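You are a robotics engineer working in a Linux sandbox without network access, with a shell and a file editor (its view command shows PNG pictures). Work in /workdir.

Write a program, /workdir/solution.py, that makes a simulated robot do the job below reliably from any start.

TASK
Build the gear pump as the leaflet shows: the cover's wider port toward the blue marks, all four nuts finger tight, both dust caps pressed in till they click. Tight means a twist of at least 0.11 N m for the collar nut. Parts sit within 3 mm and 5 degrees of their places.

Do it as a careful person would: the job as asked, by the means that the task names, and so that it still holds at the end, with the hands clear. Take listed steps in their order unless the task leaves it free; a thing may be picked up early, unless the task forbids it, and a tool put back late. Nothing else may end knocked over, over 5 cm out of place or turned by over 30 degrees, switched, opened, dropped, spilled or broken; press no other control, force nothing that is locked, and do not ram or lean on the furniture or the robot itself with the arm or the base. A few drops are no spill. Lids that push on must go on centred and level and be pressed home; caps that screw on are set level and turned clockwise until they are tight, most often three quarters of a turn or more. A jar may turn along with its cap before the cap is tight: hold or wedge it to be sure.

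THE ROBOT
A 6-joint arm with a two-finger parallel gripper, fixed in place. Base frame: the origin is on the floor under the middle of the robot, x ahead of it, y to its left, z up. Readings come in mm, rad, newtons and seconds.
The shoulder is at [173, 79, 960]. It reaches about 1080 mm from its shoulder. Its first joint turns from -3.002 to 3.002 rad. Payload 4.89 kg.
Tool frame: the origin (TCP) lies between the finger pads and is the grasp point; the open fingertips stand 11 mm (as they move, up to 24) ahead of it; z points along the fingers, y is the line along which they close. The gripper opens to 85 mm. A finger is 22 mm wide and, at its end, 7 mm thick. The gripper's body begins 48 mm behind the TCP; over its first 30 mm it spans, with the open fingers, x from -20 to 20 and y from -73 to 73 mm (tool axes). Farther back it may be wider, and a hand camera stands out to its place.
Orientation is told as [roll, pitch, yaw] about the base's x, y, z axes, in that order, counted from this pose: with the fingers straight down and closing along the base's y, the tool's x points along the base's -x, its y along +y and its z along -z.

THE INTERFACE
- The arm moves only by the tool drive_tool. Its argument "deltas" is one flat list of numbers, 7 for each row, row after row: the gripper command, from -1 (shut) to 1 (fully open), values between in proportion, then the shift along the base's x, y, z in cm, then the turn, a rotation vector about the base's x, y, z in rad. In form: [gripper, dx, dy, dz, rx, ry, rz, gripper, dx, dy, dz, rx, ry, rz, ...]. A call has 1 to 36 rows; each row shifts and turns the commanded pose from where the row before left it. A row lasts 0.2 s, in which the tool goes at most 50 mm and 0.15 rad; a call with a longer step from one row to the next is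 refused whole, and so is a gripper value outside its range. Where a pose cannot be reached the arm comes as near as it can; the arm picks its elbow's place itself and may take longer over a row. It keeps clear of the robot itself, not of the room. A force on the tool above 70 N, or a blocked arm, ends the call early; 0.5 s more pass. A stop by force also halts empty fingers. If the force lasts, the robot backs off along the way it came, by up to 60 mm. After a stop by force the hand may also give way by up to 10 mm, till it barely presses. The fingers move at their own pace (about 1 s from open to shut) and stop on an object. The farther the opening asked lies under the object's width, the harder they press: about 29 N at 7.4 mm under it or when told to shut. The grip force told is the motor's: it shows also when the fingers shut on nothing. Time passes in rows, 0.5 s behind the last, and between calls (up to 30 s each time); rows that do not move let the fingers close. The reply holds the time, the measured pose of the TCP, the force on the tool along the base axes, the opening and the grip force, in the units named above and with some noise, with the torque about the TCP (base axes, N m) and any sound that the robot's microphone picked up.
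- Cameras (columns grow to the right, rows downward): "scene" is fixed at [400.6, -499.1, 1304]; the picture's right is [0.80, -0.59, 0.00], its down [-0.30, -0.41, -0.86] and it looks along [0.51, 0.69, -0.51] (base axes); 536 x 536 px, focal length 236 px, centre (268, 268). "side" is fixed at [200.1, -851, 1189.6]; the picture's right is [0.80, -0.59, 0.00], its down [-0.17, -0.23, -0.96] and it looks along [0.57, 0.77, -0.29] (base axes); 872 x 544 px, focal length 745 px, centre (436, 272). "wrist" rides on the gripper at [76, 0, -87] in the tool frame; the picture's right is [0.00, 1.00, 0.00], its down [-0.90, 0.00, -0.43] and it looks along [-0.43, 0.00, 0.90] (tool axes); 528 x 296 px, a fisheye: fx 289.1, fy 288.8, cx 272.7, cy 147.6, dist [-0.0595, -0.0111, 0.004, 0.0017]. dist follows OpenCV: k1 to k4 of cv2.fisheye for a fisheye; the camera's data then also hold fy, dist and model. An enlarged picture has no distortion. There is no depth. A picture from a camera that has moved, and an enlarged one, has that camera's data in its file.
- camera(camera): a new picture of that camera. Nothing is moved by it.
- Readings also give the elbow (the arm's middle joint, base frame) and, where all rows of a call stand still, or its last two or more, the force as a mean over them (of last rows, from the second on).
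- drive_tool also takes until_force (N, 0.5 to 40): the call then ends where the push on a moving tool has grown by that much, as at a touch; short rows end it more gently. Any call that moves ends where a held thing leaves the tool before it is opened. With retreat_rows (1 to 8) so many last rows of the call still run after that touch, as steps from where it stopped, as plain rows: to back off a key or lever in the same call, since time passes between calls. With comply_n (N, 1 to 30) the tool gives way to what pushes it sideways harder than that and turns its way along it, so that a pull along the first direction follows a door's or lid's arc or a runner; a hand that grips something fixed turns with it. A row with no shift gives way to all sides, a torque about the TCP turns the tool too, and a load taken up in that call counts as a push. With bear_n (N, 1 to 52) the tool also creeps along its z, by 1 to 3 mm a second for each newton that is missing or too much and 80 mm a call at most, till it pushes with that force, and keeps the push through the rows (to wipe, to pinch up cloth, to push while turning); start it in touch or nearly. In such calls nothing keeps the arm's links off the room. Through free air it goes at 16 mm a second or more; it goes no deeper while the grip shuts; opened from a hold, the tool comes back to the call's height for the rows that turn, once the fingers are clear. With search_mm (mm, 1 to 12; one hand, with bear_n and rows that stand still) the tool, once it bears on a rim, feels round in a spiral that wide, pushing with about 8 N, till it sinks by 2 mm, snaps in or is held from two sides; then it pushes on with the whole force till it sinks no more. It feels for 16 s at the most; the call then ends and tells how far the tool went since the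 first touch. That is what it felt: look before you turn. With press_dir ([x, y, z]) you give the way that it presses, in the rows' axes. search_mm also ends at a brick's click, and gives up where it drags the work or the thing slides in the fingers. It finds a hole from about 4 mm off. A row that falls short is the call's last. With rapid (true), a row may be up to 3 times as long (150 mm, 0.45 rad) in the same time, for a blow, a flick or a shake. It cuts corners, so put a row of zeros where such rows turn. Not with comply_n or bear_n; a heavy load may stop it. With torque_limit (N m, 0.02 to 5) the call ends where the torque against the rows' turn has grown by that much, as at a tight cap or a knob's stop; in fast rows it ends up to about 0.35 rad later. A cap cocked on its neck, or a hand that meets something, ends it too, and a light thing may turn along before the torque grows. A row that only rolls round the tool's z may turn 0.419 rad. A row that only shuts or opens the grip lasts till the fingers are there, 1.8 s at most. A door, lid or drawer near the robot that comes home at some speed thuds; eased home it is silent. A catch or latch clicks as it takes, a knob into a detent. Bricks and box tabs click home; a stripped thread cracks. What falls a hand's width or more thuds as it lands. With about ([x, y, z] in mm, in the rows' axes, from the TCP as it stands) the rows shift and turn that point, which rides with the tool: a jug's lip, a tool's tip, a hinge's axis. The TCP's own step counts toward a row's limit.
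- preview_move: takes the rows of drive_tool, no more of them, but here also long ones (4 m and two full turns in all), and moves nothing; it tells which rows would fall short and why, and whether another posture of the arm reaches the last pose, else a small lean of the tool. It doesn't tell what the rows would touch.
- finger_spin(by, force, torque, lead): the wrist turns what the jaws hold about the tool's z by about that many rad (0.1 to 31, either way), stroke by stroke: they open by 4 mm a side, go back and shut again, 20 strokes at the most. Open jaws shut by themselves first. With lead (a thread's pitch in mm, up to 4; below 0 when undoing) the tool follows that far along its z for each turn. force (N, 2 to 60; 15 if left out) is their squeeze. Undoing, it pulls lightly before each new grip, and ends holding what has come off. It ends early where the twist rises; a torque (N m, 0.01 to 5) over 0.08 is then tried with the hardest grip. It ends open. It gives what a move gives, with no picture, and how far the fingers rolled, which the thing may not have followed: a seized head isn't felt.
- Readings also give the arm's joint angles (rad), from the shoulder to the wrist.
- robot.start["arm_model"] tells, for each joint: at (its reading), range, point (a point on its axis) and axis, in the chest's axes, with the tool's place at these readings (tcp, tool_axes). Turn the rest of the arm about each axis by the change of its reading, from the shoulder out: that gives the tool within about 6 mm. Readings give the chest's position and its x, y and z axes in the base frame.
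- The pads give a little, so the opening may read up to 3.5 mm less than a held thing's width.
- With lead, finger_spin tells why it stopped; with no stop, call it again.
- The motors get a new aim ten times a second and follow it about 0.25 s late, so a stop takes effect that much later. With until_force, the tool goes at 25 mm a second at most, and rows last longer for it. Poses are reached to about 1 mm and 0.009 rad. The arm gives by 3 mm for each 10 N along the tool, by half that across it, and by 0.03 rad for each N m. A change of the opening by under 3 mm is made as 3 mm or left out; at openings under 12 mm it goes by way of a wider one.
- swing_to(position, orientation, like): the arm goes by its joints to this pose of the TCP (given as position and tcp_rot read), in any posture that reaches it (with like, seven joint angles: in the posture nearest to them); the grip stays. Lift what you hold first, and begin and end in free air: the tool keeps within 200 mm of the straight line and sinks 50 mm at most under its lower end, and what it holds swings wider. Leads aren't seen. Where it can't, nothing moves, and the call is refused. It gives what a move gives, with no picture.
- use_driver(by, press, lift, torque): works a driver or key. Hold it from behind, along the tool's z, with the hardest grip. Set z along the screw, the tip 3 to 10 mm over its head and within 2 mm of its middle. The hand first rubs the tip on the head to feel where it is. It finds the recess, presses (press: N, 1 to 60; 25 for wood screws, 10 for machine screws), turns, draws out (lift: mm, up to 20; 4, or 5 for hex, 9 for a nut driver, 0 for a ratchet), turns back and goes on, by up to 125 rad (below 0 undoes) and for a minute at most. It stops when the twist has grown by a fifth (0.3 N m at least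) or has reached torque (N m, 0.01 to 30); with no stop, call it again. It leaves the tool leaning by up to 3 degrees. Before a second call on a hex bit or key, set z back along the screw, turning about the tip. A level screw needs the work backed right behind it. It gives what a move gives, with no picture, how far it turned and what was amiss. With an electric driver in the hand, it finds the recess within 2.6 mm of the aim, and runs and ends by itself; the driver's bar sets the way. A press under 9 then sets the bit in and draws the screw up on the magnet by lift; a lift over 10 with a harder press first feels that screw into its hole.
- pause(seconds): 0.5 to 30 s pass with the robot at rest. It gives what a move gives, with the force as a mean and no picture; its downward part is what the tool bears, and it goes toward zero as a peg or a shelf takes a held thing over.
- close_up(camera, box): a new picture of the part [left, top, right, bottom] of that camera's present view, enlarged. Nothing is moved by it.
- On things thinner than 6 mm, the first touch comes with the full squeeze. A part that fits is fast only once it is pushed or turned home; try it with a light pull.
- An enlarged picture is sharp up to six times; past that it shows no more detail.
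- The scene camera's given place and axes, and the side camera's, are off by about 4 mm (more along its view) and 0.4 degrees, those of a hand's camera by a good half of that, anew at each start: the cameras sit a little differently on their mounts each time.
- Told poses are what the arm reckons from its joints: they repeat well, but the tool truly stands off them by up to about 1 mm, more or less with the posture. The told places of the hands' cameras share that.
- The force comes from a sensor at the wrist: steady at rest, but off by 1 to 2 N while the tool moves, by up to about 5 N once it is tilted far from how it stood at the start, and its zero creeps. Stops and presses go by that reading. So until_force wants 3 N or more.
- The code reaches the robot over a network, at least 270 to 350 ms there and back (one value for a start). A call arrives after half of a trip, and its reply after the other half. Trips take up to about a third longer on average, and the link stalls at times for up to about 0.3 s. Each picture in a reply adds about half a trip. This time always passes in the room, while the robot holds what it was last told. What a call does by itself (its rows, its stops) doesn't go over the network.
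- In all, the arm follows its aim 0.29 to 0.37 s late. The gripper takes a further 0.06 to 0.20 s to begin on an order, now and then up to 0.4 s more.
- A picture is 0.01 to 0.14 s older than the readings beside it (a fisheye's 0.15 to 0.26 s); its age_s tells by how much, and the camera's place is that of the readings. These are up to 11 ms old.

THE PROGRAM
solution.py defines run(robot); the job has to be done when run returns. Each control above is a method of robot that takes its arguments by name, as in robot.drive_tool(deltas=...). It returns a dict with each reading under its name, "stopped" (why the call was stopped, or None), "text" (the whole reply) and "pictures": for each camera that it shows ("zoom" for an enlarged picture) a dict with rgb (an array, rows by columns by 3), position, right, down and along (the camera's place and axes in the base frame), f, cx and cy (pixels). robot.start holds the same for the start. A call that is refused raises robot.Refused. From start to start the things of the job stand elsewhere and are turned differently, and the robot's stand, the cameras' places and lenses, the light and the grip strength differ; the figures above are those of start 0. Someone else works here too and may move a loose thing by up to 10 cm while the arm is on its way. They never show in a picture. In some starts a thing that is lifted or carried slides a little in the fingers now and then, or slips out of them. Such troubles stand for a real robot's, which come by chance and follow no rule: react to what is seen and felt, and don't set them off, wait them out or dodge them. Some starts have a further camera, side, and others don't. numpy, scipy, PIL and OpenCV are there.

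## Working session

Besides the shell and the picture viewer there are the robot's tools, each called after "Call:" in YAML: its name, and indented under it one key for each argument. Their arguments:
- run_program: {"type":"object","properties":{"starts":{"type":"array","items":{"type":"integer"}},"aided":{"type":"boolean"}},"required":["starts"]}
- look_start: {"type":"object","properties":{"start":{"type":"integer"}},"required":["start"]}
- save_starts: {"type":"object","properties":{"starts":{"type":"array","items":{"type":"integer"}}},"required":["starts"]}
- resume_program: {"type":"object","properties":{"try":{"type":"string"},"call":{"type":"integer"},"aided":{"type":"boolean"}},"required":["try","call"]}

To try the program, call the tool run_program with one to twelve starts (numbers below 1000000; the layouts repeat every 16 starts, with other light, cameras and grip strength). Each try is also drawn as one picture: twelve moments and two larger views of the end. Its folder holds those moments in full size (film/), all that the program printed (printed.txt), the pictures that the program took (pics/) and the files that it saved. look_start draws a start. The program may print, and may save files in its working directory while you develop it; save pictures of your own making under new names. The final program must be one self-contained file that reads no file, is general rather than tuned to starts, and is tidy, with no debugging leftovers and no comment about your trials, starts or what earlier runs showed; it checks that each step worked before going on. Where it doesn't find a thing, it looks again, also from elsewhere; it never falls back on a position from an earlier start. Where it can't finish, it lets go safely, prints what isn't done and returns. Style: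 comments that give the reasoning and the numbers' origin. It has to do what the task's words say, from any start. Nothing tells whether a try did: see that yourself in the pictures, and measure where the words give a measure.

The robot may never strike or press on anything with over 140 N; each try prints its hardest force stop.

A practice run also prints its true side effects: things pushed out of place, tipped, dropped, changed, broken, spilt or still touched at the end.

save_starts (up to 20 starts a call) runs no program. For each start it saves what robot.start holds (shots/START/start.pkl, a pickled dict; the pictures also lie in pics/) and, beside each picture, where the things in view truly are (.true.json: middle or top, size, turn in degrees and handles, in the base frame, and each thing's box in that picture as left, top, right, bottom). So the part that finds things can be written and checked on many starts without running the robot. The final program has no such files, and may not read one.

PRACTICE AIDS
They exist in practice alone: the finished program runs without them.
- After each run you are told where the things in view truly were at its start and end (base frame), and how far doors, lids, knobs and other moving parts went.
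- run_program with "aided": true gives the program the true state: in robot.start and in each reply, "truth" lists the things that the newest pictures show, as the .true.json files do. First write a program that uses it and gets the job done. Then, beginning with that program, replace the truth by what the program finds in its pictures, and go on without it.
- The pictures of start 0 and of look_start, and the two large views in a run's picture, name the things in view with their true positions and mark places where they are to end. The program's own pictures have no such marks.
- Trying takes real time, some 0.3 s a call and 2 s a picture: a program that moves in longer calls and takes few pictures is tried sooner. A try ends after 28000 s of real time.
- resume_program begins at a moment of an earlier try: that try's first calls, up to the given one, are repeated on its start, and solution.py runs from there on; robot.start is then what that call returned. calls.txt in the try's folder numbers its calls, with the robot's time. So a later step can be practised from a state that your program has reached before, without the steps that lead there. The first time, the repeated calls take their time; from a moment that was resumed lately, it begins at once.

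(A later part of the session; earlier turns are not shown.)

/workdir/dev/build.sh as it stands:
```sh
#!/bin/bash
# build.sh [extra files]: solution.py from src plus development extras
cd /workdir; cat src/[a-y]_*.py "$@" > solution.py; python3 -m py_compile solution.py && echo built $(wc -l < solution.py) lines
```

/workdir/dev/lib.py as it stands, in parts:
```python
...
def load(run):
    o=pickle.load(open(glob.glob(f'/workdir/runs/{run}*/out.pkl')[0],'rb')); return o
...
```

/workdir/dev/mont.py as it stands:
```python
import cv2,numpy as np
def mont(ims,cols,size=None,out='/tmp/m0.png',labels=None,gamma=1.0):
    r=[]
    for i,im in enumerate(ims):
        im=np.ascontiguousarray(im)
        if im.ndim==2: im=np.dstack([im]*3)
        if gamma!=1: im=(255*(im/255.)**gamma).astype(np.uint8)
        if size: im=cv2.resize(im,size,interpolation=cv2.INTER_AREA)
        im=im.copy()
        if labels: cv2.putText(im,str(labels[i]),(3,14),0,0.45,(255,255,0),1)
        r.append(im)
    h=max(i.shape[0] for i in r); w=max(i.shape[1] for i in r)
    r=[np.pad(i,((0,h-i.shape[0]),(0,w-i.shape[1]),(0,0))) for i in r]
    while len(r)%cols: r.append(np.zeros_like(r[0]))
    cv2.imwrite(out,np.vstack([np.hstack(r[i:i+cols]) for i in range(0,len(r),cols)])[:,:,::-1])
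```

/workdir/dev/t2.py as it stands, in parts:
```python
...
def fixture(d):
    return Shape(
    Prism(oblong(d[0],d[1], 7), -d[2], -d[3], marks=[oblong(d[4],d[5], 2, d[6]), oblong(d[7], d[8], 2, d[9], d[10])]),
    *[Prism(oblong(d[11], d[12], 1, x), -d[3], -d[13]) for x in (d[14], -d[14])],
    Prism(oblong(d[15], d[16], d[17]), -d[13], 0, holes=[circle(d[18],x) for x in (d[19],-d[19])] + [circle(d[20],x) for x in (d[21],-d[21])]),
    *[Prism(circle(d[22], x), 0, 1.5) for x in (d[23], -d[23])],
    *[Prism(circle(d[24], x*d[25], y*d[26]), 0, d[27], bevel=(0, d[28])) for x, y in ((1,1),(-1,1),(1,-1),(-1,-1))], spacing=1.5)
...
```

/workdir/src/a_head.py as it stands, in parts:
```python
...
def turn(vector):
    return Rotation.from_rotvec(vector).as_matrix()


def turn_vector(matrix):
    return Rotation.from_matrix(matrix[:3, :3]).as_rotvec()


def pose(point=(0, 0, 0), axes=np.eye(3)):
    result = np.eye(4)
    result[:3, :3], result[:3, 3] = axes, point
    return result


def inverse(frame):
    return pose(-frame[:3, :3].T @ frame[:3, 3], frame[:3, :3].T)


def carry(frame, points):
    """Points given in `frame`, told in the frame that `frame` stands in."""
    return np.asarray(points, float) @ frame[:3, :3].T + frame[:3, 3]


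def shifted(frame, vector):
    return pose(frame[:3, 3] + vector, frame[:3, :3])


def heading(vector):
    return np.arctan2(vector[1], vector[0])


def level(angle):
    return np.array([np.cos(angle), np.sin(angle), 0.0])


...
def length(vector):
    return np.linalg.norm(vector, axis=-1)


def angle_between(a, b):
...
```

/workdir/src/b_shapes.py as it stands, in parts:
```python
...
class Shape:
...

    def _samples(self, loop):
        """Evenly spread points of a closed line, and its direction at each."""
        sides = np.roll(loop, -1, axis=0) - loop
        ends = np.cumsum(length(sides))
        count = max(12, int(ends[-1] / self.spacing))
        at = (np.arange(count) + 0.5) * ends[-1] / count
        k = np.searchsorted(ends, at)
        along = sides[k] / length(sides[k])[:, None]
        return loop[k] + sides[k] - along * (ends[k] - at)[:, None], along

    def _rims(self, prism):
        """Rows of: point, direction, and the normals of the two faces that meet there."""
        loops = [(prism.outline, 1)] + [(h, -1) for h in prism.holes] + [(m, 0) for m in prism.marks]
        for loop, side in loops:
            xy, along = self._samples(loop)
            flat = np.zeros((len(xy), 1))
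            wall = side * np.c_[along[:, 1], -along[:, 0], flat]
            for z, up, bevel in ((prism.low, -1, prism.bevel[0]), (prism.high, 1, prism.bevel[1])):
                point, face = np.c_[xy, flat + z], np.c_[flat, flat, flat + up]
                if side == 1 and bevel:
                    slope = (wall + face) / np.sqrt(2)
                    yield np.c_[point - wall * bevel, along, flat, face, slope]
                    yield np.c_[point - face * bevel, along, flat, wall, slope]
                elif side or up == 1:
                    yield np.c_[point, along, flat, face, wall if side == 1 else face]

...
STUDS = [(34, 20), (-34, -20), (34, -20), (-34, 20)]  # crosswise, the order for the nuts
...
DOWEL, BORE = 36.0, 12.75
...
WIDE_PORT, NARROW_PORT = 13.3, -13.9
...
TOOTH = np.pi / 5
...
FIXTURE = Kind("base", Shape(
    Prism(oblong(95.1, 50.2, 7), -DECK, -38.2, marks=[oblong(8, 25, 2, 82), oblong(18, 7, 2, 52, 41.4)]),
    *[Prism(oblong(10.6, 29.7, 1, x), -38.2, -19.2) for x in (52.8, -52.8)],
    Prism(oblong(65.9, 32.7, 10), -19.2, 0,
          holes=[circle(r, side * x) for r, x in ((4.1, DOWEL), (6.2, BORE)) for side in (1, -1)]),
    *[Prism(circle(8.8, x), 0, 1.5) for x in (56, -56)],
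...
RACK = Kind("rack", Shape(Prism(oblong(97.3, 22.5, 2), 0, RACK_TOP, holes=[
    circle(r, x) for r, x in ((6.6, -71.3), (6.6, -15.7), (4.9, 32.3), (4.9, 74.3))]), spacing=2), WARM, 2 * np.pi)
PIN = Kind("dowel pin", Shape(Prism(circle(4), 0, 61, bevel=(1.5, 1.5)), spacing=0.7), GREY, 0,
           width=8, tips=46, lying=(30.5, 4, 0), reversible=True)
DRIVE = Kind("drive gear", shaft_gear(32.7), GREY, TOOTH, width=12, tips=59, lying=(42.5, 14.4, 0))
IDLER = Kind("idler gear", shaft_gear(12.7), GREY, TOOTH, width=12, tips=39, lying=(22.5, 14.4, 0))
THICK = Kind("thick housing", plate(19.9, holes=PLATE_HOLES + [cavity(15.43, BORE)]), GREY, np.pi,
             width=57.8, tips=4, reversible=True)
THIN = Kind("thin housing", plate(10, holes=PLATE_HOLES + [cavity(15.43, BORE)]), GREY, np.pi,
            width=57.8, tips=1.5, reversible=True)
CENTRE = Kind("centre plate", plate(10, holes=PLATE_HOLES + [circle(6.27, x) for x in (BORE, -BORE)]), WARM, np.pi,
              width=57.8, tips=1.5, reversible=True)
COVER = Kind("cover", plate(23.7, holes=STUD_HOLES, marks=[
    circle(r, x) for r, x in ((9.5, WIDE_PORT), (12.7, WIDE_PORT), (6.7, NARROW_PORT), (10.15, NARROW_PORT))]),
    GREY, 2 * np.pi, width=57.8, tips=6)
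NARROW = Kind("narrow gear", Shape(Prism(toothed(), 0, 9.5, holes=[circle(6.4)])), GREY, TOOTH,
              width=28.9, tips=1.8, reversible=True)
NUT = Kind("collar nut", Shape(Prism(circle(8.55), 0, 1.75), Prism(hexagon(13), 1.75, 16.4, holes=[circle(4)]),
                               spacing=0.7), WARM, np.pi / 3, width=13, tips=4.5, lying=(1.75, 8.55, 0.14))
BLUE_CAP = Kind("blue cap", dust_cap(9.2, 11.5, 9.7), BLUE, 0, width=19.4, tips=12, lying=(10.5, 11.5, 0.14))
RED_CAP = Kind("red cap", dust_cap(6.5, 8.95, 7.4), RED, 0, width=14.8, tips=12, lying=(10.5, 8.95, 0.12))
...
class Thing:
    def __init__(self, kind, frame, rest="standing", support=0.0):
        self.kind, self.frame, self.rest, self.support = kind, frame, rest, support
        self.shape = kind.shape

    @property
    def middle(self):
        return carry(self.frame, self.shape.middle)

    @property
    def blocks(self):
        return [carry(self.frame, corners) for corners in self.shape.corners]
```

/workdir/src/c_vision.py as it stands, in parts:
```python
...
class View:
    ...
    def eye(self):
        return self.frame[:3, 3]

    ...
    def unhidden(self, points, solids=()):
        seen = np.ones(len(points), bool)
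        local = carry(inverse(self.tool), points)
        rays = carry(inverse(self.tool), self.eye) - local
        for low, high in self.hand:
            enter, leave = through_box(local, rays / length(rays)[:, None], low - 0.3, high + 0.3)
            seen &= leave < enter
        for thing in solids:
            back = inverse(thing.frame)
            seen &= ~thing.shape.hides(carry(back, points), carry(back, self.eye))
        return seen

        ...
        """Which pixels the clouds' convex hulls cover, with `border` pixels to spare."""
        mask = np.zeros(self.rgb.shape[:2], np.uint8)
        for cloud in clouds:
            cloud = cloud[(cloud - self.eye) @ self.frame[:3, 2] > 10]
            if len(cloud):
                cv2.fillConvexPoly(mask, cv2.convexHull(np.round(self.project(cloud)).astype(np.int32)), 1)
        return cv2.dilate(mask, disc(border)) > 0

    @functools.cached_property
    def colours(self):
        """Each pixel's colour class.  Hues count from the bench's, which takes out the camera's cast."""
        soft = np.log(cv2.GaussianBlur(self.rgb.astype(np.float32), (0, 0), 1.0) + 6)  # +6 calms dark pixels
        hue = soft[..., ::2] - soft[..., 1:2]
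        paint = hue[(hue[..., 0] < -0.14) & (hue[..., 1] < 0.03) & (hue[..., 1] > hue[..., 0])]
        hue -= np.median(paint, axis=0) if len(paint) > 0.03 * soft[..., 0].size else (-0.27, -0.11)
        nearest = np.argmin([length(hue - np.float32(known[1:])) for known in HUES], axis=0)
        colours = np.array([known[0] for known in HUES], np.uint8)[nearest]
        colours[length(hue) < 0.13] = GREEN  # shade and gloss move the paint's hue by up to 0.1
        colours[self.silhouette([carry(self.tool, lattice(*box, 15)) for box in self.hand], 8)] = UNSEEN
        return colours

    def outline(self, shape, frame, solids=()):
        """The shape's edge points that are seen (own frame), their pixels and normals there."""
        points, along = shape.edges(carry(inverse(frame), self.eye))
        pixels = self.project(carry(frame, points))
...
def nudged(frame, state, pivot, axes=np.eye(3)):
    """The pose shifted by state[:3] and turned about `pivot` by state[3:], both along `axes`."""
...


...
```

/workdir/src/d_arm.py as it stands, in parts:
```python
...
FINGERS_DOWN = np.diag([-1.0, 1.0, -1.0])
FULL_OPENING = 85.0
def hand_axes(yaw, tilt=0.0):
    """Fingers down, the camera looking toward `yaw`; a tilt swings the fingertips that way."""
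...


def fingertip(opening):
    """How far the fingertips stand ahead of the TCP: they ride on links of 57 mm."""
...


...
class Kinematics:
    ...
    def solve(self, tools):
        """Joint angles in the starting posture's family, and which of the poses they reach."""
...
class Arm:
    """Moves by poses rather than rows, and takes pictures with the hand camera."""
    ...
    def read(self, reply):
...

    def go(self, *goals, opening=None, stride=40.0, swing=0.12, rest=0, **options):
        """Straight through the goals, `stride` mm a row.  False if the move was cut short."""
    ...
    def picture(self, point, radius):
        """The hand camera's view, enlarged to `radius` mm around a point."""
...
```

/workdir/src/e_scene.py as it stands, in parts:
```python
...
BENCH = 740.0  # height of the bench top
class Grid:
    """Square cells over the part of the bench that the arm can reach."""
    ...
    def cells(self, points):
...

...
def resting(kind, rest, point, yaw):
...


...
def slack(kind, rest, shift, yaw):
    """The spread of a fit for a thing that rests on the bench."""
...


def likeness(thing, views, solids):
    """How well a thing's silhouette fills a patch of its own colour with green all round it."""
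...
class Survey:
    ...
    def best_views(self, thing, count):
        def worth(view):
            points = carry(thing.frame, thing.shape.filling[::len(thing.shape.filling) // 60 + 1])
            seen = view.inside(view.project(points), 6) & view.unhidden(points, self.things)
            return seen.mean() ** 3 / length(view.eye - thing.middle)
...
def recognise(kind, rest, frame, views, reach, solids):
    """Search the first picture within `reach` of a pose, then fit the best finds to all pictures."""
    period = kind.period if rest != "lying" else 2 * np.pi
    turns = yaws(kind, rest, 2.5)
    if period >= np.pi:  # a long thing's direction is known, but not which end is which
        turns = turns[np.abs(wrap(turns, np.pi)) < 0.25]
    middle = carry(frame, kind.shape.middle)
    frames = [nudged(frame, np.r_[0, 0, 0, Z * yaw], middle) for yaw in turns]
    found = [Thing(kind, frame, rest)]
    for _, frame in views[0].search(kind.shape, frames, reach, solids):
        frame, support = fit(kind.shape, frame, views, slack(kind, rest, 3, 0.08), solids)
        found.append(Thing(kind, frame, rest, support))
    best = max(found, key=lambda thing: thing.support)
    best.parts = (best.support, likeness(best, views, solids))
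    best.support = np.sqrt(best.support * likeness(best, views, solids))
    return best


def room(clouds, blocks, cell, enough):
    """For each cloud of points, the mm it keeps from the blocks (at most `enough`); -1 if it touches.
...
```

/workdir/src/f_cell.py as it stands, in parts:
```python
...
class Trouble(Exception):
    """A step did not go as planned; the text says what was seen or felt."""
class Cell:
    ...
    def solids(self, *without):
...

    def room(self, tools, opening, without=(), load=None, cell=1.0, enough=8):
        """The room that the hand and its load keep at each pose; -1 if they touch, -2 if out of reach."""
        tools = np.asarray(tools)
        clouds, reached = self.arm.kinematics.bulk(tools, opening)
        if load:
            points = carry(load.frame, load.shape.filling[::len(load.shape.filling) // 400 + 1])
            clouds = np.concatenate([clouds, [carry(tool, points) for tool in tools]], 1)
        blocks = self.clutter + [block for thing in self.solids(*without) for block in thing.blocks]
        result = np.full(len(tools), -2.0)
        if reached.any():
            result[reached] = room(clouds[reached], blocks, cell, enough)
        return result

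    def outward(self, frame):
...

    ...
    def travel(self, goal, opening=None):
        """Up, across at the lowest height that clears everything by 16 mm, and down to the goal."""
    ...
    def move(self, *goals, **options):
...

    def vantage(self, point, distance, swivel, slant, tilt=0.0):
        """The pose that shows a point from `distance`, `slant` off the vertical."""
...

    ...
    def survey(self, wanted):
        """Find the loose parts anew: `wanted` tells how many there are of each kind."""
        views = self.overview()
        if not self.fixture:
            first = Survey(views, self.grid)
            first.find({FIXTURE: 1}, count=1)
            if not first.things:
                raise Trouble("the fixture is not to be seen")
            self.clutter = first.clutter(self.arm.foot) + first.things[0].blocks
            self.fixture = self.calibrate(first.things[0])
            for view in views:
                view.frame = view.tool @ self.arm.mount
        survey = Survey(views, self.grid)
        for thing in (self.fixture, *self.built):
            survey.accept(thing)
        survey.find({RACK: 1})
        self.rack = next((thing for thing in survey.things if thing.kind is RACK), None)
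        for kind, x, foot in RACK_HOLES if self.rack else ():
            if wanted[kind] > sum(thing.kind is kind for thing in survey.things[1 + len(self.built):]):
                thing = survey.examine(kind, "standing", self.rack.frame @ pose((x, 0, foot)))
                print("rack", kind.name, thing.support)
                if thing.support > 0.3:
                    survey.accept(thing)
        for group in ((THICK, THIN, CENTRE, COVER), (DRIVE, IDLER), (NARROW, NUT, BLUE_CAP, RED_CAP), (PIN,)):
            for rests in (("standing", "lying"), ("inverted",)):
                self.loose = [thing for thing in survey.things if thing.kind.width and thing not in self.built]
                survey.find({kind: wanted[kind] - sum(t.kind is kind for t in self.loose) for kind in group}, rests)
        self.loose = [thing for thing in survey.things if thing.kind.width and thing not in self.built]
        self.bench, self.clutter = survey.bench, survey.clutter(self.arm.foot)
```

```bash
cd /workdir && python3 - <<'E'
import re
p='src/b_shapes.py'; s=open(p).read()
s=s.replace('''    def _samples(self, loop):''','''    @functools.cached_property
    def walls(self):
        """For each prism, points all over its outer wall."""
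        return [np.array([np.r_[xy, z] for xy in self._samples(p.outline, 0.5)[0]
                          for z in np.linspace(p.low + p.bevel[0] / 2, p.high - p.bevel[1] / 2,
                                               int(2 * (p.high - p.low)) + 2)]) for p in self.prisms]

    @staticmethod
    def _samples(loop, spacing):''')
s=s.replace("count = max(12, int(ends[-1] / self.spacing))","count = max(12, int(ends[-1] / spacing))")
s=s.replace("xy, along = self._samples(loop)","xy, along = self._samples(loop, self.spacing)")
s=s.replace('''    @property
    def blocks(self):
        return [carry(self.frame, corners) for corners in self.shape.corners]''','''    @property
    def blocks(self):
        return [carry(self.frame, corners) for corners in self.shape.corners]

    @property
    def top(self):
        return max(block[:, 2].max() for block in self.blocks)

    def points(self, count):
        return carry(self.frame, self.shape.filling[::len(self.shape.filling) // count + 1])

    def hides(self, points, eye):
        back = inverse(self.frame)
        return self.shape.hides(carry(back, points), carry(back, eye))''')
open(p,'w').write(s)
p='src/c_vision.py'; s=open(p).read()
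s=s.replace('''            back = inverse(thing.frame)
            seen &= ~thing.shape.hides(carry(back, points), carry(back, self.eye))
''','''            seen &= ~thing.hides(points, self.eye)
''')
open(p,'w').write(s)
p='src/e_scene.py'; s=open(p).read()
s=s.replace("points = carry(thing.frame, thing.shape.filling[::len(thing.shape.filling) // 60 + 1])","points = thing.points(60)")
s=s.replace("    best.parts = (best.support, likeness(best, views, solids))\n","")
open(p,'w').write(s)
p='src/f_cell.py'; s=open(p).read()
s=s.replace('''            points = carry(load.frame, load.shape.filling[::len(load.shape.filling) // 400 + 1])
            clouds = np.concatenate([clouds, [carry(tool, points) for tool in tools]], 1)
''','''            clouds = np.concatenate([clouds, [carry(tool, load.points(400)) for tool in tools]], 1)
''')
s=s.replace('''                print("rack", kind.name, thing.support)\n''','')
open(p,'w').write(s)
E
cat > src/g_grips.py <<'E'


# ---------------------------------------------------------------------------------------- grips

PAD = 11.0  # half the width of a finger's pad


class Grip:
    """The tool's pose in a part's frame.  `cost` tells how much less it is liked, in mm of room."""

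    def __init__(self, tip, axes, width, cost):
        self.frame, self.width, self.cost = pose(tip - fingertip(width) * axes[:, 2], axes), width, cost


def likes(kind, frame, rest="standing"):
    """The poses in which a part looks and fits the same as in this one."""
    if rest == "lying":
        middle = kind.shape.middle
        return [frame] + [frame @ nudged(np.eye(4), np.r_[0, 0, 0, np.pi * Y], middle)] * kind.reversible
    return [frame @ pose(axes=turn(Z * yaw)) for yaw in np.arange(0, 6.28, kind.period or np.pi / 12)]


def upright_grips(kind):
    """The grips from above with which a standing part can be built in.

    A slight tilt or shift gets round neighbours and adds reach.  A nut is turned about the tool's
    axis, so it allows neither.  A round shaft can be taken at any turn to the gear's teeth.
    """
    tilts = (0,) if kind is NUT else (0, 0.06, -0.06, 0.12, -0.12)
    shifts = (0, 3.5, -3.5) if kind in (NARROW, BLUE_CAP, RED_CAP) else (0,)
    turns = np.arange(6) * TOOTH / 6 if kind in (DRIVE, IDLER) else (0, np.pi) if kind is COVER else (0,)
    return [Grip(Z * (kind.tips + PAD * abs(np.sin(tilt))) + level(yaw) * shift, hand_axes(yaw, tilt), kind.width,
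                 15 * abs(tilt) + 0.15 * abs(shift)) for tilt in tilts for shift in shifts for yaw in turns]


def fullest_grip(kind, axes, rests):
    """The grip in these axes that has most of the part under the pads, or None.

    The pads touch one section of the part and stay 0.8 mm off any wider one, and 1.3 mm over the
    bench in each of the rests.
    """
    walls = [wall @ axes for wall in kind.shape.walls]
    whole, cell = np.vstack(walls), 0.5
    xs, zs = (np.arange(whole[:, k].min() - 12, whole[:, k].max() + 12, cell) for k in (0, 2))
    x, z = np.meshgrid(xs[:-1] + cell / 2, zs[1:])  # places for the middle of the pad's tip

    def covered(points, margin):
        marks = np.histogram2d(points[:, 2] - margin, points[:, 0], (zs, xs))[0] > 0
        return cv2.boxFilter(marks.cumsum(axis=0).astype(np.float32), -1, (int(2 * (PAD + margin) / cell) | 1, 1),
                             normalize=False, borderType=cv2.BORDER_CONSTANT)

    found = []
    for section in walls + [whole]:
        low, high = section[:, 1].min(), section[:, 1].max()
        sides = [section[np.abs(section[:, 1] - y) < 0.1] for y in (low, high)]
        share = np.minimum(*(covered(side, -0.3) for side in sides))
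        share *= covered(whole[(whole[:, 1] < low - 0.3) | (whole[:, 1] > high + 0.3)], 0.8) == 0
        for rest, dx, y in itertools.product(rests, (PAD, -PAD), (low - 12, high + 12)):
            share *= carry(kind.rests[rest], np.dstack([x + dx, 0 * x + y, z]) @ axes.T)[..., 2] > 1.3
        if share.any() and high - low < FULL_OPENING - 10:
            best = np.argmax((share > 0) + share / share.max() - 0.02 * np.abs(x - sides[0][:, 0].mean()))
            tip = np.array([x.flat[best], (low + high) / 2, z.flat[best]])
            touch = sides[0][(np.abs(sides[0][:, 0] - tip[0]) < PAD) & (sides[0][:, 2] < tip[2])]
            # A contact under 12 mm long lets the part pivot, the more so the farther from its middle.
            span = length(np.ptp(touch, axis=0)) if len(touch) else 0
            lever = length((touch.mean(axis=0) - kind.shape.middle @ axes)[::2]) if len(touch) else 0
            found.append(Grip(axes @ tip, axes, high - low, 0.4 * max(12 - span, 0) + 0.05 * lever))
    return min(found, key=lambda grip: grip.cost, default=None)


@functools.cache
def shifting_grips(kind, rest, new_rest):
    """The grips, tilted by up to 55 degrees, that take a part from one rest on the bench to another."""
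    grips = []
    for yaw in np.arange(4) * np.pi / 2 if rest == "lying" else (0, np.pi):
        for tilt in (0, 0.3, -0.3, 0.6, -0.6, 0.78, -0.78, 0.96, -0.96):
            axes = np.round(kind.rests[rest][:3, :3]).T @ hand_axes(yaw, tilt)
            lean = max(angle_between(kind.rests[r][:3, :3] @ axes[:, 2], -Z) for r in (rest, new_rest))
            grip = fullest_grip(kind, axes, (rest, new_rest)) if lean < 1.0 else None
            if grip:
                grip.cost += 2 * lean
                grips.append(grip)
    return grips
E
cat > dev/t15.py <<'E'
from lib import *
for kind,a,b in [(RED_CAP,'lying','standing'),(RED_CAP,'lying','lying'),(BLUE_CAP,'lying','standing'),(NUT,'lying','standing'),(NUT,'inverted','lying'),(NUT,'standing','standing'),(PIN,'lying','standing'),(DRIVE,'lying','standing'),(DRIVE,'standing','standing'),(COVER,'standing','standing'),(THIN,'standing','standing'),(NARROW,'standing','standing'),(RED_CAP,'inverted','lying')]:
    t0=time.time(); G=shifting_grips(kind,a,b)
    print(kind.name,a,b,len(G),'%.1fs'%(time.time()-t0))
    seen=set()
    for g in G:
        tip=carry(g.frame,Z*fingertip(g.width)); key=tuple(np.round(np.abs(g.frame[:3,2]),2))
        if key in seen: continue
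        seen.add(key)
        print('    z',g.frame[:3,2],'tip',tip.round(1),'w %.1f cost %.1f'%(g.width,g.cost))
E
python3 dev/t15.py
```

```text
red cap lying standing 4 0.1s
    z [ 0.   -0.83 -0.56] tip [-0.   0.9 17.3] w 14.8 cost 4.9
    z [ 0.   -0.71 -0.7 ] tip [-0.   1.9 14.9] w 14.8 cost 4.1
red cap lying lying 34 0.3s
    z [ 0. -1.  0.] tip [-0.  -1.6 22.6] w 14.8 cost 0.9
    z [ 0.   -0.96  0.3 ] tip [-0.  -0.7 24.6] w 14.8 cost 1.2
    z [ 0.   -0.83  0.56] tip [-0.   1.6 27.2] w 14.8 cost 2.4
    z [ 0.   -0.71  0.7 ] tip [-0.   3.6 28.4] w 14.8 cost 3.4
    z [ 0.   -0.57  0.82] tip [ 0.   0.9 12.6] w 17.9 cost 4.8
    z [ 0.3  -0.96  0.  ] tip [ 2.7 -1.3 11.8] w 22.2 cost 0.8
    z [ 0.56 -0.83  0.  ] tip [ 3.4  1.6 11.8] w 22.2 cost 1.5
    z [ 0.7  -0.71  0.  ] tip [ 2.7  3.3 11.8] w 22.2 cost 1.8
    z [ 0.82 -0.57  0.  ] tip [12.3  4.4 11.8] w 22.2 cost 2.2
blue cap lying standing 4 0.1s
    z [ 0.   -0.83 -0.56] tip [-0.  -0.9 20.7] w 19.4 cost 4.8
    z [ 0.   -0.71 -0.7 ] tip [-0.   0.6 17.2] w 19.4 cost 4.3
collar nut lying standing 4 0.0s
    z [ 0.   -0.83 -0.56] tip [ 0.   2.1 10.5] w 14.8 cost 5.8
    z [ 0.   -0.71 -0.7 ] tip [0.  3.  9.3] w 14.8 cost 5.3
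collar nut inverted lying 0 0.0s
collar nut standing standing 18 0.1s
    z [ 0.  0. -1.] tip [-0.2  0.   2.9] w 13.0 cost 0.1
    z [ 0.3   0.   -0.96] tip [1.2 0.  4.9] w 13.0 cost 0.7
    z [ 0.56  0.   -0.83] tip [6.7 0.  9. ] w 13.0 cost 1.3
    z [ 0.7   0.   -0.71] tip [ 7.3  0.  10.5] w 13.0 cost 1.7
    z [ 0.82  0.   -0.57] tip [ 6.5  0.  11.8] w 13.0 cost 2.0
dowel pin lying standing 6 0.1s
    z [ 0.   -0.83 -0.56] tip [ 0.   3.6 34.3] w 7.9 cost 4.5
    z [ 0.   -0.71 -0.7 ] tip [ 0.   5.  40.7] w 7.9 cost 4.7
    z [ 0.   -0.57 -0.82] tip [ 0.   6.4 41.5] w 7.9 cost 4.9
drive gear lying standing 6 0.2s
    z [ 0.   -0.83 -0.56] tip [ 0.  -5.1 38.8] w 30.0 cost 2.1
    z [ 0.   -0.71 -0.7 ] tip [ 0.  -5.3 37.3] w 30.0 cost 1.7
    z [ 0.   -0.57 -0.82] tip [ 0.  -3.9 34.7] w 30.0 cost 2.1
drive gear standing standing 18 0.4s
    z [ 0.  0. -1.] tip [-0.2 -0.  32. ] w 28.9 cost 0.1
    z [ 0.3   0.   -0.96] tip [ 3.2 -0.  32.1] w 28.9 cost 0.7
    z [ 0.56  0.   -0.83] tip [ 6.2 -0.  33.5] w 28.9 cost 1.3
    z [ 0.7   0.   -0.71] tip [ 7.  -0.  35.1] w 28.9 cost 1.7
    z [ 0.82  0.   -0.57] tip [ 7.8 -0.  37.2] w 28.9 cost 2.1
cover standing standing 18 0.4s
    z [ 0.  0. -1.] tip [0.  0.  1.7] w 57.8 cost 0.0
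    z [ 0.3   0.   -0.96] tip [2.9 0.  4.6] w 57.8 cost 0.7
    z [ 0.56  0.   -0.83] tip [2.9 0.  7.8] w 57.8 cost 1.5
    z [ 0.7   0.   -0.71] tip [2.8 0.  9.3] w 57.8 cost 1.9
    z [ 0.82  0.   -0.57] tip [ 3.1  0.  10.4] w 57.8 cost 2.4
thin housing standing standing 18 0.3s
    z [ 0.  0. -1.] tip [0.  0.  1.5] w 57.8 cost 0.0
    z [ 0.3   0.   -0.96] tip [-0.3  0.   4.6] w 57.8 cost 0.8
    z [ 0.56  0.   -0.83] tip [-2.1  0.   7.6] w 57.8 cost 1.7
    z [ 0.7   0.   -0.71] tip [-3.5  0.   9.1] w 57.8 cost 2.1
    z [ 0.82  0.   -0.57] tip [-5.1  0.  10.4] w 57.8 cost 2.6
narrow gear standing standing 18 0.1s
    z [ 0.  0. -1.] tip [-0.2 -0.   1.5] w 28.9 cost 0.3
    z [ 0.3   0.   -0.96] tip [ 4.7 -0.   4.6] w 28.9 cost 0.7
    z [ 0.56  0.   -0.83] tip [ 4.4 -0.   7.7] w 28.9 cost 1.3
    z [ 0.7   0.   -0.71] tip [ 3.1 -0.   9.1] w 28.9 cost 3.5
    z [ 0.82  0.   -0.57] tip [ 2.1 -0.  10.3] w 28.9 cost 3.7
red cap inverted lying 0 0.0s
```

```bash
cd /workdir && python3 - <<'E'
p='src/g_grips.py'; s=open(p).read()
s=s.replace('''    for yaw in np.arange(4) * np.pi / 2 if rest == "lying" else (0, np.pi):''','''    for yaw in np.arange(0, 6, np.pi / 2 if "lying" in (rest, new_rest) else np.pi):''')
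open(p,'w').write(s)
E
cat > src/h_handle.py <<'E'


# --------------------------------------------------------------------------- taking and setting

PLATES, SHAFTS = (THICK, THIN, CENTRE, COVER), (DRIVE, IDLER)


class Plan:
    """Take the thing, seen as standing at `source`, with `gap` mm beside each pad, and set it at `target`."""

    def __init__(self, thing, grip, source, gap, target):
        self.thing, self.grip, self.source, self.gap, self.target = thing, grip, source, gap, target


class Handler(Cell):
    """Looks closely at parts, picks them up and sets them down."""

    def view_of(self, thing, margin):
        """A close picture of the thing from where least of it is hidden."""
        points, others = thing.points(40), self.solids(thing)
        ways = [(thing.shape.radius + distance, swivel, 0.35 + tilt, tilt) for distance in (170, 250)
                for swivel in (0, 0.8, -0.8, 1.6, -1.6, 2.4, -2.4) for tilt in (0, 0.25, 0.5)]
        tools = [self.vantage(thing.middle, *way) for way in ways]
        worth = self.room(tools, self.arm.opening, cell=4, enough=16) / 4
        for k, (distance, swivel, _, tilt) in enumerate(ways):
            eye = carry(tools[k], self.arm.mount[:3, 3])
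            hidden = np.any([other.hides(points, eye) for other in others], axis=0).mean()
            worth[k] -= 2 * hidden + distance / 300 + 0.1 * abs(swivel) + 0.3 * tilt
        self.travel(tools[np.argmax(worth)])
        return self.arm.picture(thing.middle, thing.shape.radius + margin)

    def look(self, thing):
        """Tell from close by what the thing is and just how it lies.  False if nothing like it is there."""
        view, others = self.view_of(thing, 20), self.solids(thing)
        racked = thing.frame[2, 3] > BENCH + 3 and thing.rest == "standing"
        guesses = [(thing.kind, thing.rest, thing.frame)]
        if not racked:
            yaw = heading((thing.frame @ inverse(thing.kind.rests[thing.rest]))[:3, 0])
            guesses += [(kind, thing.rest, resting(kind, thing.rest, thing.frame[:3, 3], yaw))
                        for group in (PLATES, SHAFTS) if thing.kind in group for kind in group
                        if kind is not thing.kind and thing.rest == "standing"]
        best = max((recognise(*guess, [view], 10, others) for guess in guesses), key=lambda found: found.support)
        if best.support < (0.3 if racked else 0.45):
            return False
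        thing.__init__(best.kind, best.frame, best.rest, best.support)
        return True

    def ease(self, frames, grip, gap, rise, without):
        """How easily the hand comes straight down from `rise` mm to grip a part at each of these poses."""
        tools = np.array([frame @ grip.frame for frame in frames])
        spare = self.room(tools, grip.width + 2 * gap, without, enough=5)
        reached = self.arm.kinematics.solve([shifted(tool, Z * rise) for tool in tools])[1]
        # Fingers that point back at the arm bring the hand near its forearm.
        awkward = [0.4 * abs(self.swivel(tool)) + 3 * max(0, -tool[:3, 2] @ level(self.outward(tool)))
                   for tool in tools]
        return np.where(reached & (spare >= 1), spare - awkward, -np.inf)

    def plan(self, thing, grips, targets):
        """The way to bring the thing to one of the targets that leaves the hand most room, or None."""
        sources, best, best_worth = likes(thing.kind, thing.frame, thing.rest), None, -np.inf
        for grip in sorted(grips, key=lambda grip: grip.cost):
            if best_worth > 8.5 - grip.cost:  # of 10 at the most
                break
            taking = np.array([self.ease(sources, grip, gap, 70, [thing]) - cost for gap, cost in ((5, 0), (2.5, 2))])
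            if taking.max() + 5 - grip.cost > best_worth:
                setting = self.ease(targets, grip, 2.5, 70, [thing])
                if taking.max() + setting.max() - grip.cost > best_worth:
                    best_worth = taking.max() + setting.max() - grip.cost
                    narrow, k = np.unravel_index(taking.argmax(), taking.shape)
                    best = Plan(thing, grip, sources[k], (5, 2.5)[narrow], targets[setting.argmax()])
        return best

    def steer(self, body, frame):
        """Bring a body (its pose in the tool frame) to a pose in free air, as exactly as the arm lands."""
        arm = self.arm
        for _ in range(4):
            self.move(frame @ inverse(body), rest=1)
            if length(turn_vector(arm.tool @ body @ inverse(frame))) < 0.007:
                break

    def aimed(self, body, point):
        """The aim that brings a body's origin to a point with no more turning, which would land anew."""
        return pose(point - self.arm.tool[:3, :3] @ body[:3, 3], self.arm.aim[:3, :3])

    def take(self, plan):
        arm, thing, grip = self.arm, plan.thing, plan.grip
        tips = pose(Z * fingertip(grip.width))
        rise = thing.top + 25 - (plan.source @ grip.frame @ tips)[2, 3]
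        self.travel(shifted(plan.source @ grip.frame, Z * rise), opening=grip.width + 2 * plan.gap)
        # A last look, since the thing may have been moved while the arm was on its way.
        view = arm.picture(thing.middle, thing.shape.radius + 8)
        source, support = fit(thing.shape, plan.source, [view], slack(thing.kind, thing.rest, 1.5, 0.05),
                              self.solids(thing))
        if support < 0.3:
            raise Trouble(f"the {thing.kind.name} is not where it was")
        tool = source @ grip.frame
        self.steer(np.eye(4), shifted(tool, Z * (rise - 10)))
        if not arm.go(self.aimed(tips, (tool @ tips)[:3, 3]), stride=5, rest=1, until_force=4):
            raise Trouble(f"the fingers met something on the way to the {thing.kind.name}")
        # The pads centre the part and turn it to face them; along them it stays as it was.
        off = inverse(arm.tool) @ tool
        lands = pose(off[:3, 3] * (1, 0, 1), turn(turn_vector(off) * Y)) @ inverse(grip.frame)
        # 8 mm under the width gives the full squeeze; the caps are soft and light, and need less.
        self.move(arm.aim, opening=grip.width - (4 if thing.kind in (BLUE_CAP, RED_CAP) else 8), rest=2)
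        self.loose.remove(thing)
        self.held, self.gripped = Thing(thing.kind, lands), arm.opening
        if not grip.width - 3.8 < arm.opening < grip.width + 2:
            raise Trouble(f"the fingers closed to {arm.opening} mm on the {thing.kind.name}")
        if not arm.go(shifted(arm.aim, Z * 45), stride=8, until_force=15):
            raise Trouble(f"the {thing.kind.name} does not come up")

    def check_held(self):
        """Measure how the part sits in the fingers."""
        arm, held = self.arm, self.held
        if abs(arm.opening - self.gripped) > 2.2:
            raise Trouble(f"the {held.kind.name} has left the fingers")
        frame = arm.tool @ held.frame
        view = arm.picture(carry(frame, held.shape.middle), held.shape.radius + 10)
        frame, support = fit(held.shape, frame, [view], [0.6, 0.3, 0.6, 0.004, 0.02, 0.01], axes=arm.tool[:3, :3])
        held.frame, held.support = inverse(arm.tool) @ frame, support
        if support < 0.3:
            raise Trouble(f"the {held.kind.name} has slid in the fingers")

    def bring(self, target, rise):
        """Carry the held part to `rise` mm over its target."""
        above = shifted(target, Z * rise)
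        self.travel(above @ inverse(self.held.frame))
        self.check_held()
        self.steer(self.held.frame, above)

    def lower(self, point, force, **options):
        """Lower the held part's foot to a point, or until it pushes with that force."""
        return self.arm.go(self.aimed(self.held.frame, point), stride=3, rest=1, until_force=force, **options)

    @property
    def foot(self):
        return carry(self.arm.tool, self.held.frame[:3, 3])

    def let_go(self, rise):
        arm = self.arm
        self.move(arm.aim, opening=self.gripped + 7, rest=2)
        self.held = None
        if not arm.go(shifted(arm.aim, Z * rise), stride=8, until_force=8):
            raise Trouble("the fingers caught on something as they rose")

    def spots(self, thing):
        """Free places on the bench, well within reach."""
        free = self.bench.copy()
        for block in self.clutter + [block for other in self.solids() for block in other.blocks]:
            cv2.fillConvexPoly(free, cv2.convexHull(self.grid.cells(block).astype(np.int32)), 0)
        clear = cv2.distanceTransform(free, cv2.DIST_L2, 5) * Grid.CELL
        places = self.grid.low + Grid.CELL * np.dstack(np.meshgrid(*map(np.arange, self.grid.size)))
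        out = length(places - self.arm.foot[:2])
        worth = np.minimum(clear, 90) - 0.04 * length(places - thing.middle[:2])
        worth[(clear < thing.shape.radius + 20) | (out < 500) | (out > 800)] = -np.inf
        spots = []
        while len(spots) < 3 and worth.max() > -np.inf:
            spots.append(places.reshape(-1, 2)[worth.argmax()])
            worth[length(places - spots[-1]) < 70] = -np.inf
        return spots

    def plan_shift(self, thing):
        """A plan that sets the thing on a free spot: upright if it can be, else a step nearer to that."""
        spots = self.spots(thing)
        for rest in {"standing": ["standing"], "lying": ["standing", "lying"], "inverted": ["lying"]}[thing.rest]:
            if rest not in thing.kind.rests or not spots:
                continue
            # Laid with its top end toward the arm, it is next taken with the fingers pointing outward.
            turns = (-0.5, 0, 0.5) if rest == "lying" else np.arange(12) * np.pi / 6
            targets = [resting(thing.kind, rest, spot, heading(self.arm.foot[:2] - spot) + yaw)
                       for spot in spots for yaw in turns]
            plan = self.plan(thing, shifting_grips(thing.kind, thing.rest, rest), targets)
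            if plan:
                return plan, rest
        return None, None

    def shift(self, thing):
        """Set the thing on a free spot; or, if they leave no room to take it, one of its neighbours."""
        near = sorted((t for t in self.loose if length(t.middle - thing.middle) < thing.shape.radius + 70),
                      key=lambda other: length(other.middle - thing.middle))
        for other in near:
            plan, rest = self.plan_shift(other)
            if plan:
                self.take(plan)
                self.bring(plan.target, 25)
                self.lower(plan.target[:3, 3] - Z * 1.0, 3)
                self.let_go(45)
                self.loose.append(Thing(other.kind, plan.target, rest))
                return
        raise Trouble(f"the hand finds no way to take the {thing.kind.name}")
E
cat > src/i_build.py <<'E'


# ------------------------------------------------------------------------------------- the pump

# The leaflet's steps: the part, and the place of its foot in the pump's frame.
STEPS = [(PIN, DOWEL, 0, -12), (PIN, -DOWEL, 0, -12), (DRIVE, BORE, 0, -32.7), (IDLER, -BORE, 0, -12.7),
         (THICK, 0, 0, 0), (CENTRE, 0, 0, 20), (NARROW, BORE, 0, 30), (NARROW, -BORE, 0, 30), (THIN, 0, 0, 30),
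         (COVER, 0, 0, 40), *[(NUT, x, y, 63.7) for x, y in STUDS],
         (BLUE_CAP, WIDE_PORT, 0, 55.2), (RED_CAP, NARROW_PORT, 0, 55.2)]


class Builder(Handler):
    def wanted(self):
        kinds = [step[0] for step in STEPS[len(self.built):]]
        return {step[0]: kinds.count(step[0]) for step in STEPS}

    def locate(self, kind):
        """The nearest loose part of that kind, as it is seen from close by."""
        for thing in sorted(self.loose, key=lambda t: (t.kind is not kind, length(t.middle - self.arm.foot))):
            if thing.kind is kind or {thing.kind, kind} <= set(PLATES) or {thing.kind, kind} <= set(SHAFTS):
                if not self.look(thing):
                    raise Trouble(f"the {thing.kind.name} is not where it was")
                if thing.kind is kind:
                    return thing
        raise Trouble(f"no {kind.name} is to be seen")

    def seat(self, kind, place):
        """Where the part is to sit; a gear so turned that it meshes with its mate."""
        yaw = 0.0
        if kind is NARROW:  # taken across its teeth, each of the pair turns the hand by half of half a tooth
            yaw = TOOTH / 4
        if kind is IDLER or (kind is NARROW and self.built[-1].kind is NARROW):
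            yaw = TOOTH / 2 - heading((inverse(self.fixture.frame) @ self.built[-1].frame)[:3, 0])
        return self.fixture.frame @ pose(place, turn(Z * yaw))

    def confirm(self, kind, seat):
        """The part as the hand camera now shows it on the pump."""
        arm = self.arm
        view = arm.picture(carry(seat, kind.shape.middle), kind.shape.radius + 10)
        spread = [0.3, 0.3, 1.5, 0.01, 0.01, 0.1 if kind.period < 2 else 0.005]
        frame, support = fit(kind.shape, seat, [view], spread, self.solids())
        return Thing(kind, frame, support=support)

    def insert(self, kind, target):
        self.bring(target, self.fixture.top + 12 - target[2, 3])
        self.lower(target[:3, 3] - Z * 3, 10)
        self.depth = self.foot[2] - target[2, 3]
        if self.depth > 2.5:
            raise Trouble(f"the {kind.name} stops {self.depth:.1f} mm short of its seat")

    def build_in(self, kind, place):
        seat = self.seat(kind, place)
        for _ in range(5):
            thing = self.locate(kind)
            plan = thing.rest == "standing" and self.plan(thing, upright_grips(kind), likes(kind, seat))
            if plan:
                break
            self.shift(thing)
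        self.take(plan)
        self.insert(kind, plan.target)
        self.let_go(40)
        self.built.append(self.confirm(kind, plan.target))
E
cat > dev/x_dbg.py <<'E'
import pickle,time,collections,traceback
np.set_printoptions(suppress=True,precision=2,linewidth=170)
OUT=[]; FITS=[]; TR=open('trace.txt','w'); CALLS=[0]
def tr(*a): print(*a,file=TR,flush=True)
_zoom=Arm.zoom
def _zoom2(self,box):
    v=_zoom(self,box); v.index=len(OUT)
    p=dict(v.picture); p['rgb']=cv2.imencode('.png',v.rgb)[1]
    OUT.append(dict(pic=p,tool=self.tool,mount=self.mount,w=self.opening,t=self.reply['time_s'],call=CALLS[0])); return v
Arm.zoom=_zoom2
def dump(**kw): pickle.dump(dict(views=OUT,fits=FITS,**kw),open('out.pkl','wb'))
def extra(r): return [l for l in r['text'].split('\n') if l.split(':')[0] not in ('time_s','position','tcp_rot','ft_force','wrist_torque','gripper_width','gripper_force','joint angles','elbow','chest position','chest axes',"joints allow a turn about the tool's z of")]
class Spy:
    def __init__(s,robot): s.r=robot; s.start=robot.start; s.Refused=robot.Refused; s.arm=None
    def __getattr__(s,name):
        f=getattr(s.r,name)
        def g(**k):
            CALLS[0]+=1; r=f(**k)
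            if name not in ('close_up','camera'):
                a=s.arm; T=pose(r['position'],Rotation.from_euler('xyz',r['tcp_rot']).as_matrix()@FINGERS_DOWN)
                opts={x:y for x,y in k.items() if x!='deltas'}
                tr('  #%d t%.0f'%(CALLS[0],r['time_s']),name[:6],len(k.get('deltas',[]))//7,opts or '','p',T[:3,3].round(1),'d',(T[:3,3]-a.aim[:3,3]).round(1),'r',(1000*turn_vector(T@inverse(a.aim))).round().astype(int),'F',np.round(r['ft_force'],1),'T',np.round(r['wrist_torque'],2),'w',r['gripper_width'],r['gripper_force'],r['stopped'] or '',extra(r) or '')
            return r
        return g
_fit=fit
def fit(shape,frame,views,spread,solids=(),*a,**k):
    import sys
    who=sys._getframe(1).f_code.co_name
    f,s=_fit(shape,frame,views,spread,solids,*a,**k)
    if who not in ('recognise','calibrate'):
        R=views[0].tool[:3,:3]; name=[q.name for q in KINDS if q.shape is shape][0]
        FITS.append(dict(who=who,kind=name,prior=frame,frame=f,view=views[0].index,support=s,solids=[(t.kind.name,t.frame) for t in solids]))
        tr(' fit%d'%(len(FITS)-1),who,name,'s %.2f'%s,'d(tool)',(R.T@(carry(f,shape.middle)-carry(frame,shape.middle))).round(2),'r',(1000*R.T@turn_vector(f@inverse(frame))).round().astype(int))
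    return f,s
_rec=recognise
def recognise(kind,rest,frame,views,reach,solids):
    import sys
    t=_rec(kind,rest,frame,views,reach,solids)
    if sys._getframe(1).f_code.co_name!='examine':
        FITS.append(dict(who='look',kind=kind.name,prior=frame,frame=t.frame,view=views[0].index,support=t.support,solids=[(q.kind.name,q.frame) for q in solids]))
        tr(' fit%d'%(len(FITS)-1),'look',kind.name,rest,'s %.2f'%t.support,'like %.2f'%likeness(t,views,solids),'at',t.middle.round(1),'d',(t.middle-carry(frame,kind.shape.middle)).round(1))
    return t
_plan=Handler.plan
def _plan2(self,thing,grips,targets):
    t0=time.process_time(); p=_plan(self,thing,grips,targets)
    tr(' plan',thing.kind.name,'%.1fs'%(time.process_time()-t0),p and ('cost %.1f gap %.1f w %.1f z'%(p.grip.cost,p.gap,p.grip.width),p.grip.frame[:3,2].round(2).tolist(),'swivel %.2f %.2f'%(self.swivel(p.source@p.grip.frame),self.swivel(p.target@p.grip.frame)),'to',p.target[:3,3].round().tolist()))
    return p
Handler.plan=_plan2
ALL=collections.Counter({PIN:2,DRIVE:1,IDLER:1,THICK:1,THIN:1,CENTRE:1,COVER:1,NARROW:2,NUT:4,BLUE_CAP:1,RED_CAP:1})
KINDS=[*ALL,RACK,FIXTURE]
def pack(ts): return [(t.kind.name,t.frame,t.rest,t.support) for t in ts]
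def state(c): return dict(mount=c.arm.mount,fixture=c.fixture and c.fixture.frame,rack=c.rack and c.rack.frame,clutter=c.clutter,bench=c.bench,loose=pack(c.loose),built=pack(c.built),call=CALLS[0])
def spied(robot):
    s=Spy(robot); c=Builder(s); s.arm=c.arm; return c
def restore(c,st,start):
    K={k.name:k for k in KINDS}
    c.arm.mount=st['mount']; c.fixture=Thing(FIXTURE,st['fixture']); c.rack=Thing(RACK,st['rack']); c.clutter=st['clutter']; c.bench=st['bench']
    c.loose=[Thing(K[a],*b) for a,*b in st['loose']]; c.built=[Thing(K[a],*b) for a,*b in st['built']]
E
cat > dev/e7.py <<'E'
def run(robot):
    c=spied(robot); states=[]
    try:
        c.survey(c.wanted())
        for kind,*place in STEPS[:10]:
            states.append(state(c)); tr('STEP',len(c.built),kind.name)
            c.build_in(kind,place)
            print(kind.name,'depth %.1f'%c.depth,'seen',(inverse(c.fixture.frame)@c.built[-1].frame)[:3,3],'%.2f'%c.built[-1].support)
        states.append(state(c))
    except Trouble as e: print('TROUBLE',e)
    finally: dump(start=robot.start,states=states,**state(c))
E
dev/build.sh dev/x_dbg.py dev/e7.py
```

```text
built 1481 lines
```

Call:
run_program:
  starts: [1]
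  aided: true

```text
start 1: the program ran to its end; ended at 285 s after 115 calls; force stops 0; side effects: none; picture: runs/013_start1/film.png
truly, at the start (base frame, mm): dowel pin middle [827.0, -279.0, 775.0], turned -90.0 degrees; dowel pin middle [827.0, -321.0, 775.0], turned -90.0 degrees; drive gear middle [694.0, -270.0, 779.0], turned -158.0 degrees; idler gear middle [827.0, -231.0, 795.0], turned -90.0 degrees; thick gear housing middle [568.0, 76.0, 750.0], turned 4.0 degrees; centre plate middle [618.0, 272.0, 745.0], turned 60.0 degrees; narrow gear middle [544.0, 159.0, 745.0], turned -61.0 degrees; narrow gear middle [710.0, -406.0, 745.0], turned 46.0 degrees; thin gear housing middle [554.0, -124.0, 745.0], turned -113.0 degrees; pump cover middle [839.0, 307.0, 752.0], turned 133.0 degrees; collar nut middle [540.0, -342.0, 748.0], turned -165.0 degrees; collar nut middle [769.0, 127.0, 748.0], turned 159.0 degrees; collar nut middle [650.0, -365.0, 748.0], turned 85.0 degrees; collar nut middle [605.0, -290.0, 748.0], turned 121.0 degrees; inlet dust cap middle [539.0, -211.0, 751.0], turned -172.0 degrees; outlet dust cap middle [796.0, -91.0, 749.0], turned -68.0 degrees
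truly, at the end (base frame, mm): dowel pin middle [730.0, 36.0, 802.0], turned -75.0 degrees; dowel pin middle [730.0, -36.0, 802.0], turned -74.0 degrees; drive gear middle [730.0, 13.0, 793.0], turned -54.0 degrees; idler gear middle [730.0, -13.0, 803.0], turned 180.0 degrees; thick gear housing middle [593.0, -9.0, 750.0], turned 5.0 degrees; centre plate middle [618.0, 272.0, 745.0], turned 60.0 degrees; narrow gear middle [544.0, 159.0, 745.0], turned -61.0 degrees; narrow gear middle [710.0, -406.0, 745.0], turned 46.0 degrees; thin gear housing middle [554.0, -124.0, 745.0], turned -113.0 degrees; pump cover middle [839.0, 307.0, 752.0], turned 133.0 degrees; collar nut middle [540.0, -342.0, 748.0], turned -165.0 degrees; collar nut middle [769.0, 127.0, 748.0], turned 159.0 degrees; collar nut middle [650.0, -365.0, 748.0], turned 85.0 degrees; collar nut middle [605.0, -290.0, 748.0], turned 121.0 degrees; inlet dust cap middle [539.0, -211.0, 751.0], turned -172.0 degrees; outlet dust cap middle [796.0, -91.0, 749.0], turned -68.0 degrees
dowel pin depth -2.2 seen [ 36.07   0.   -13.36] 0.96
dowel pin depth -2.0 seen [-35.97  -0.   -13.35] 0.97
drive gear depth 0.4 seen [ 12.47  -0.09 -32.43] 0.85
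idler gear depth 0.7 seen [-12.6   -0.24 -11.63] 0.84
TROUBLE the fingers closed to 49.6 mm on the thick housing
```

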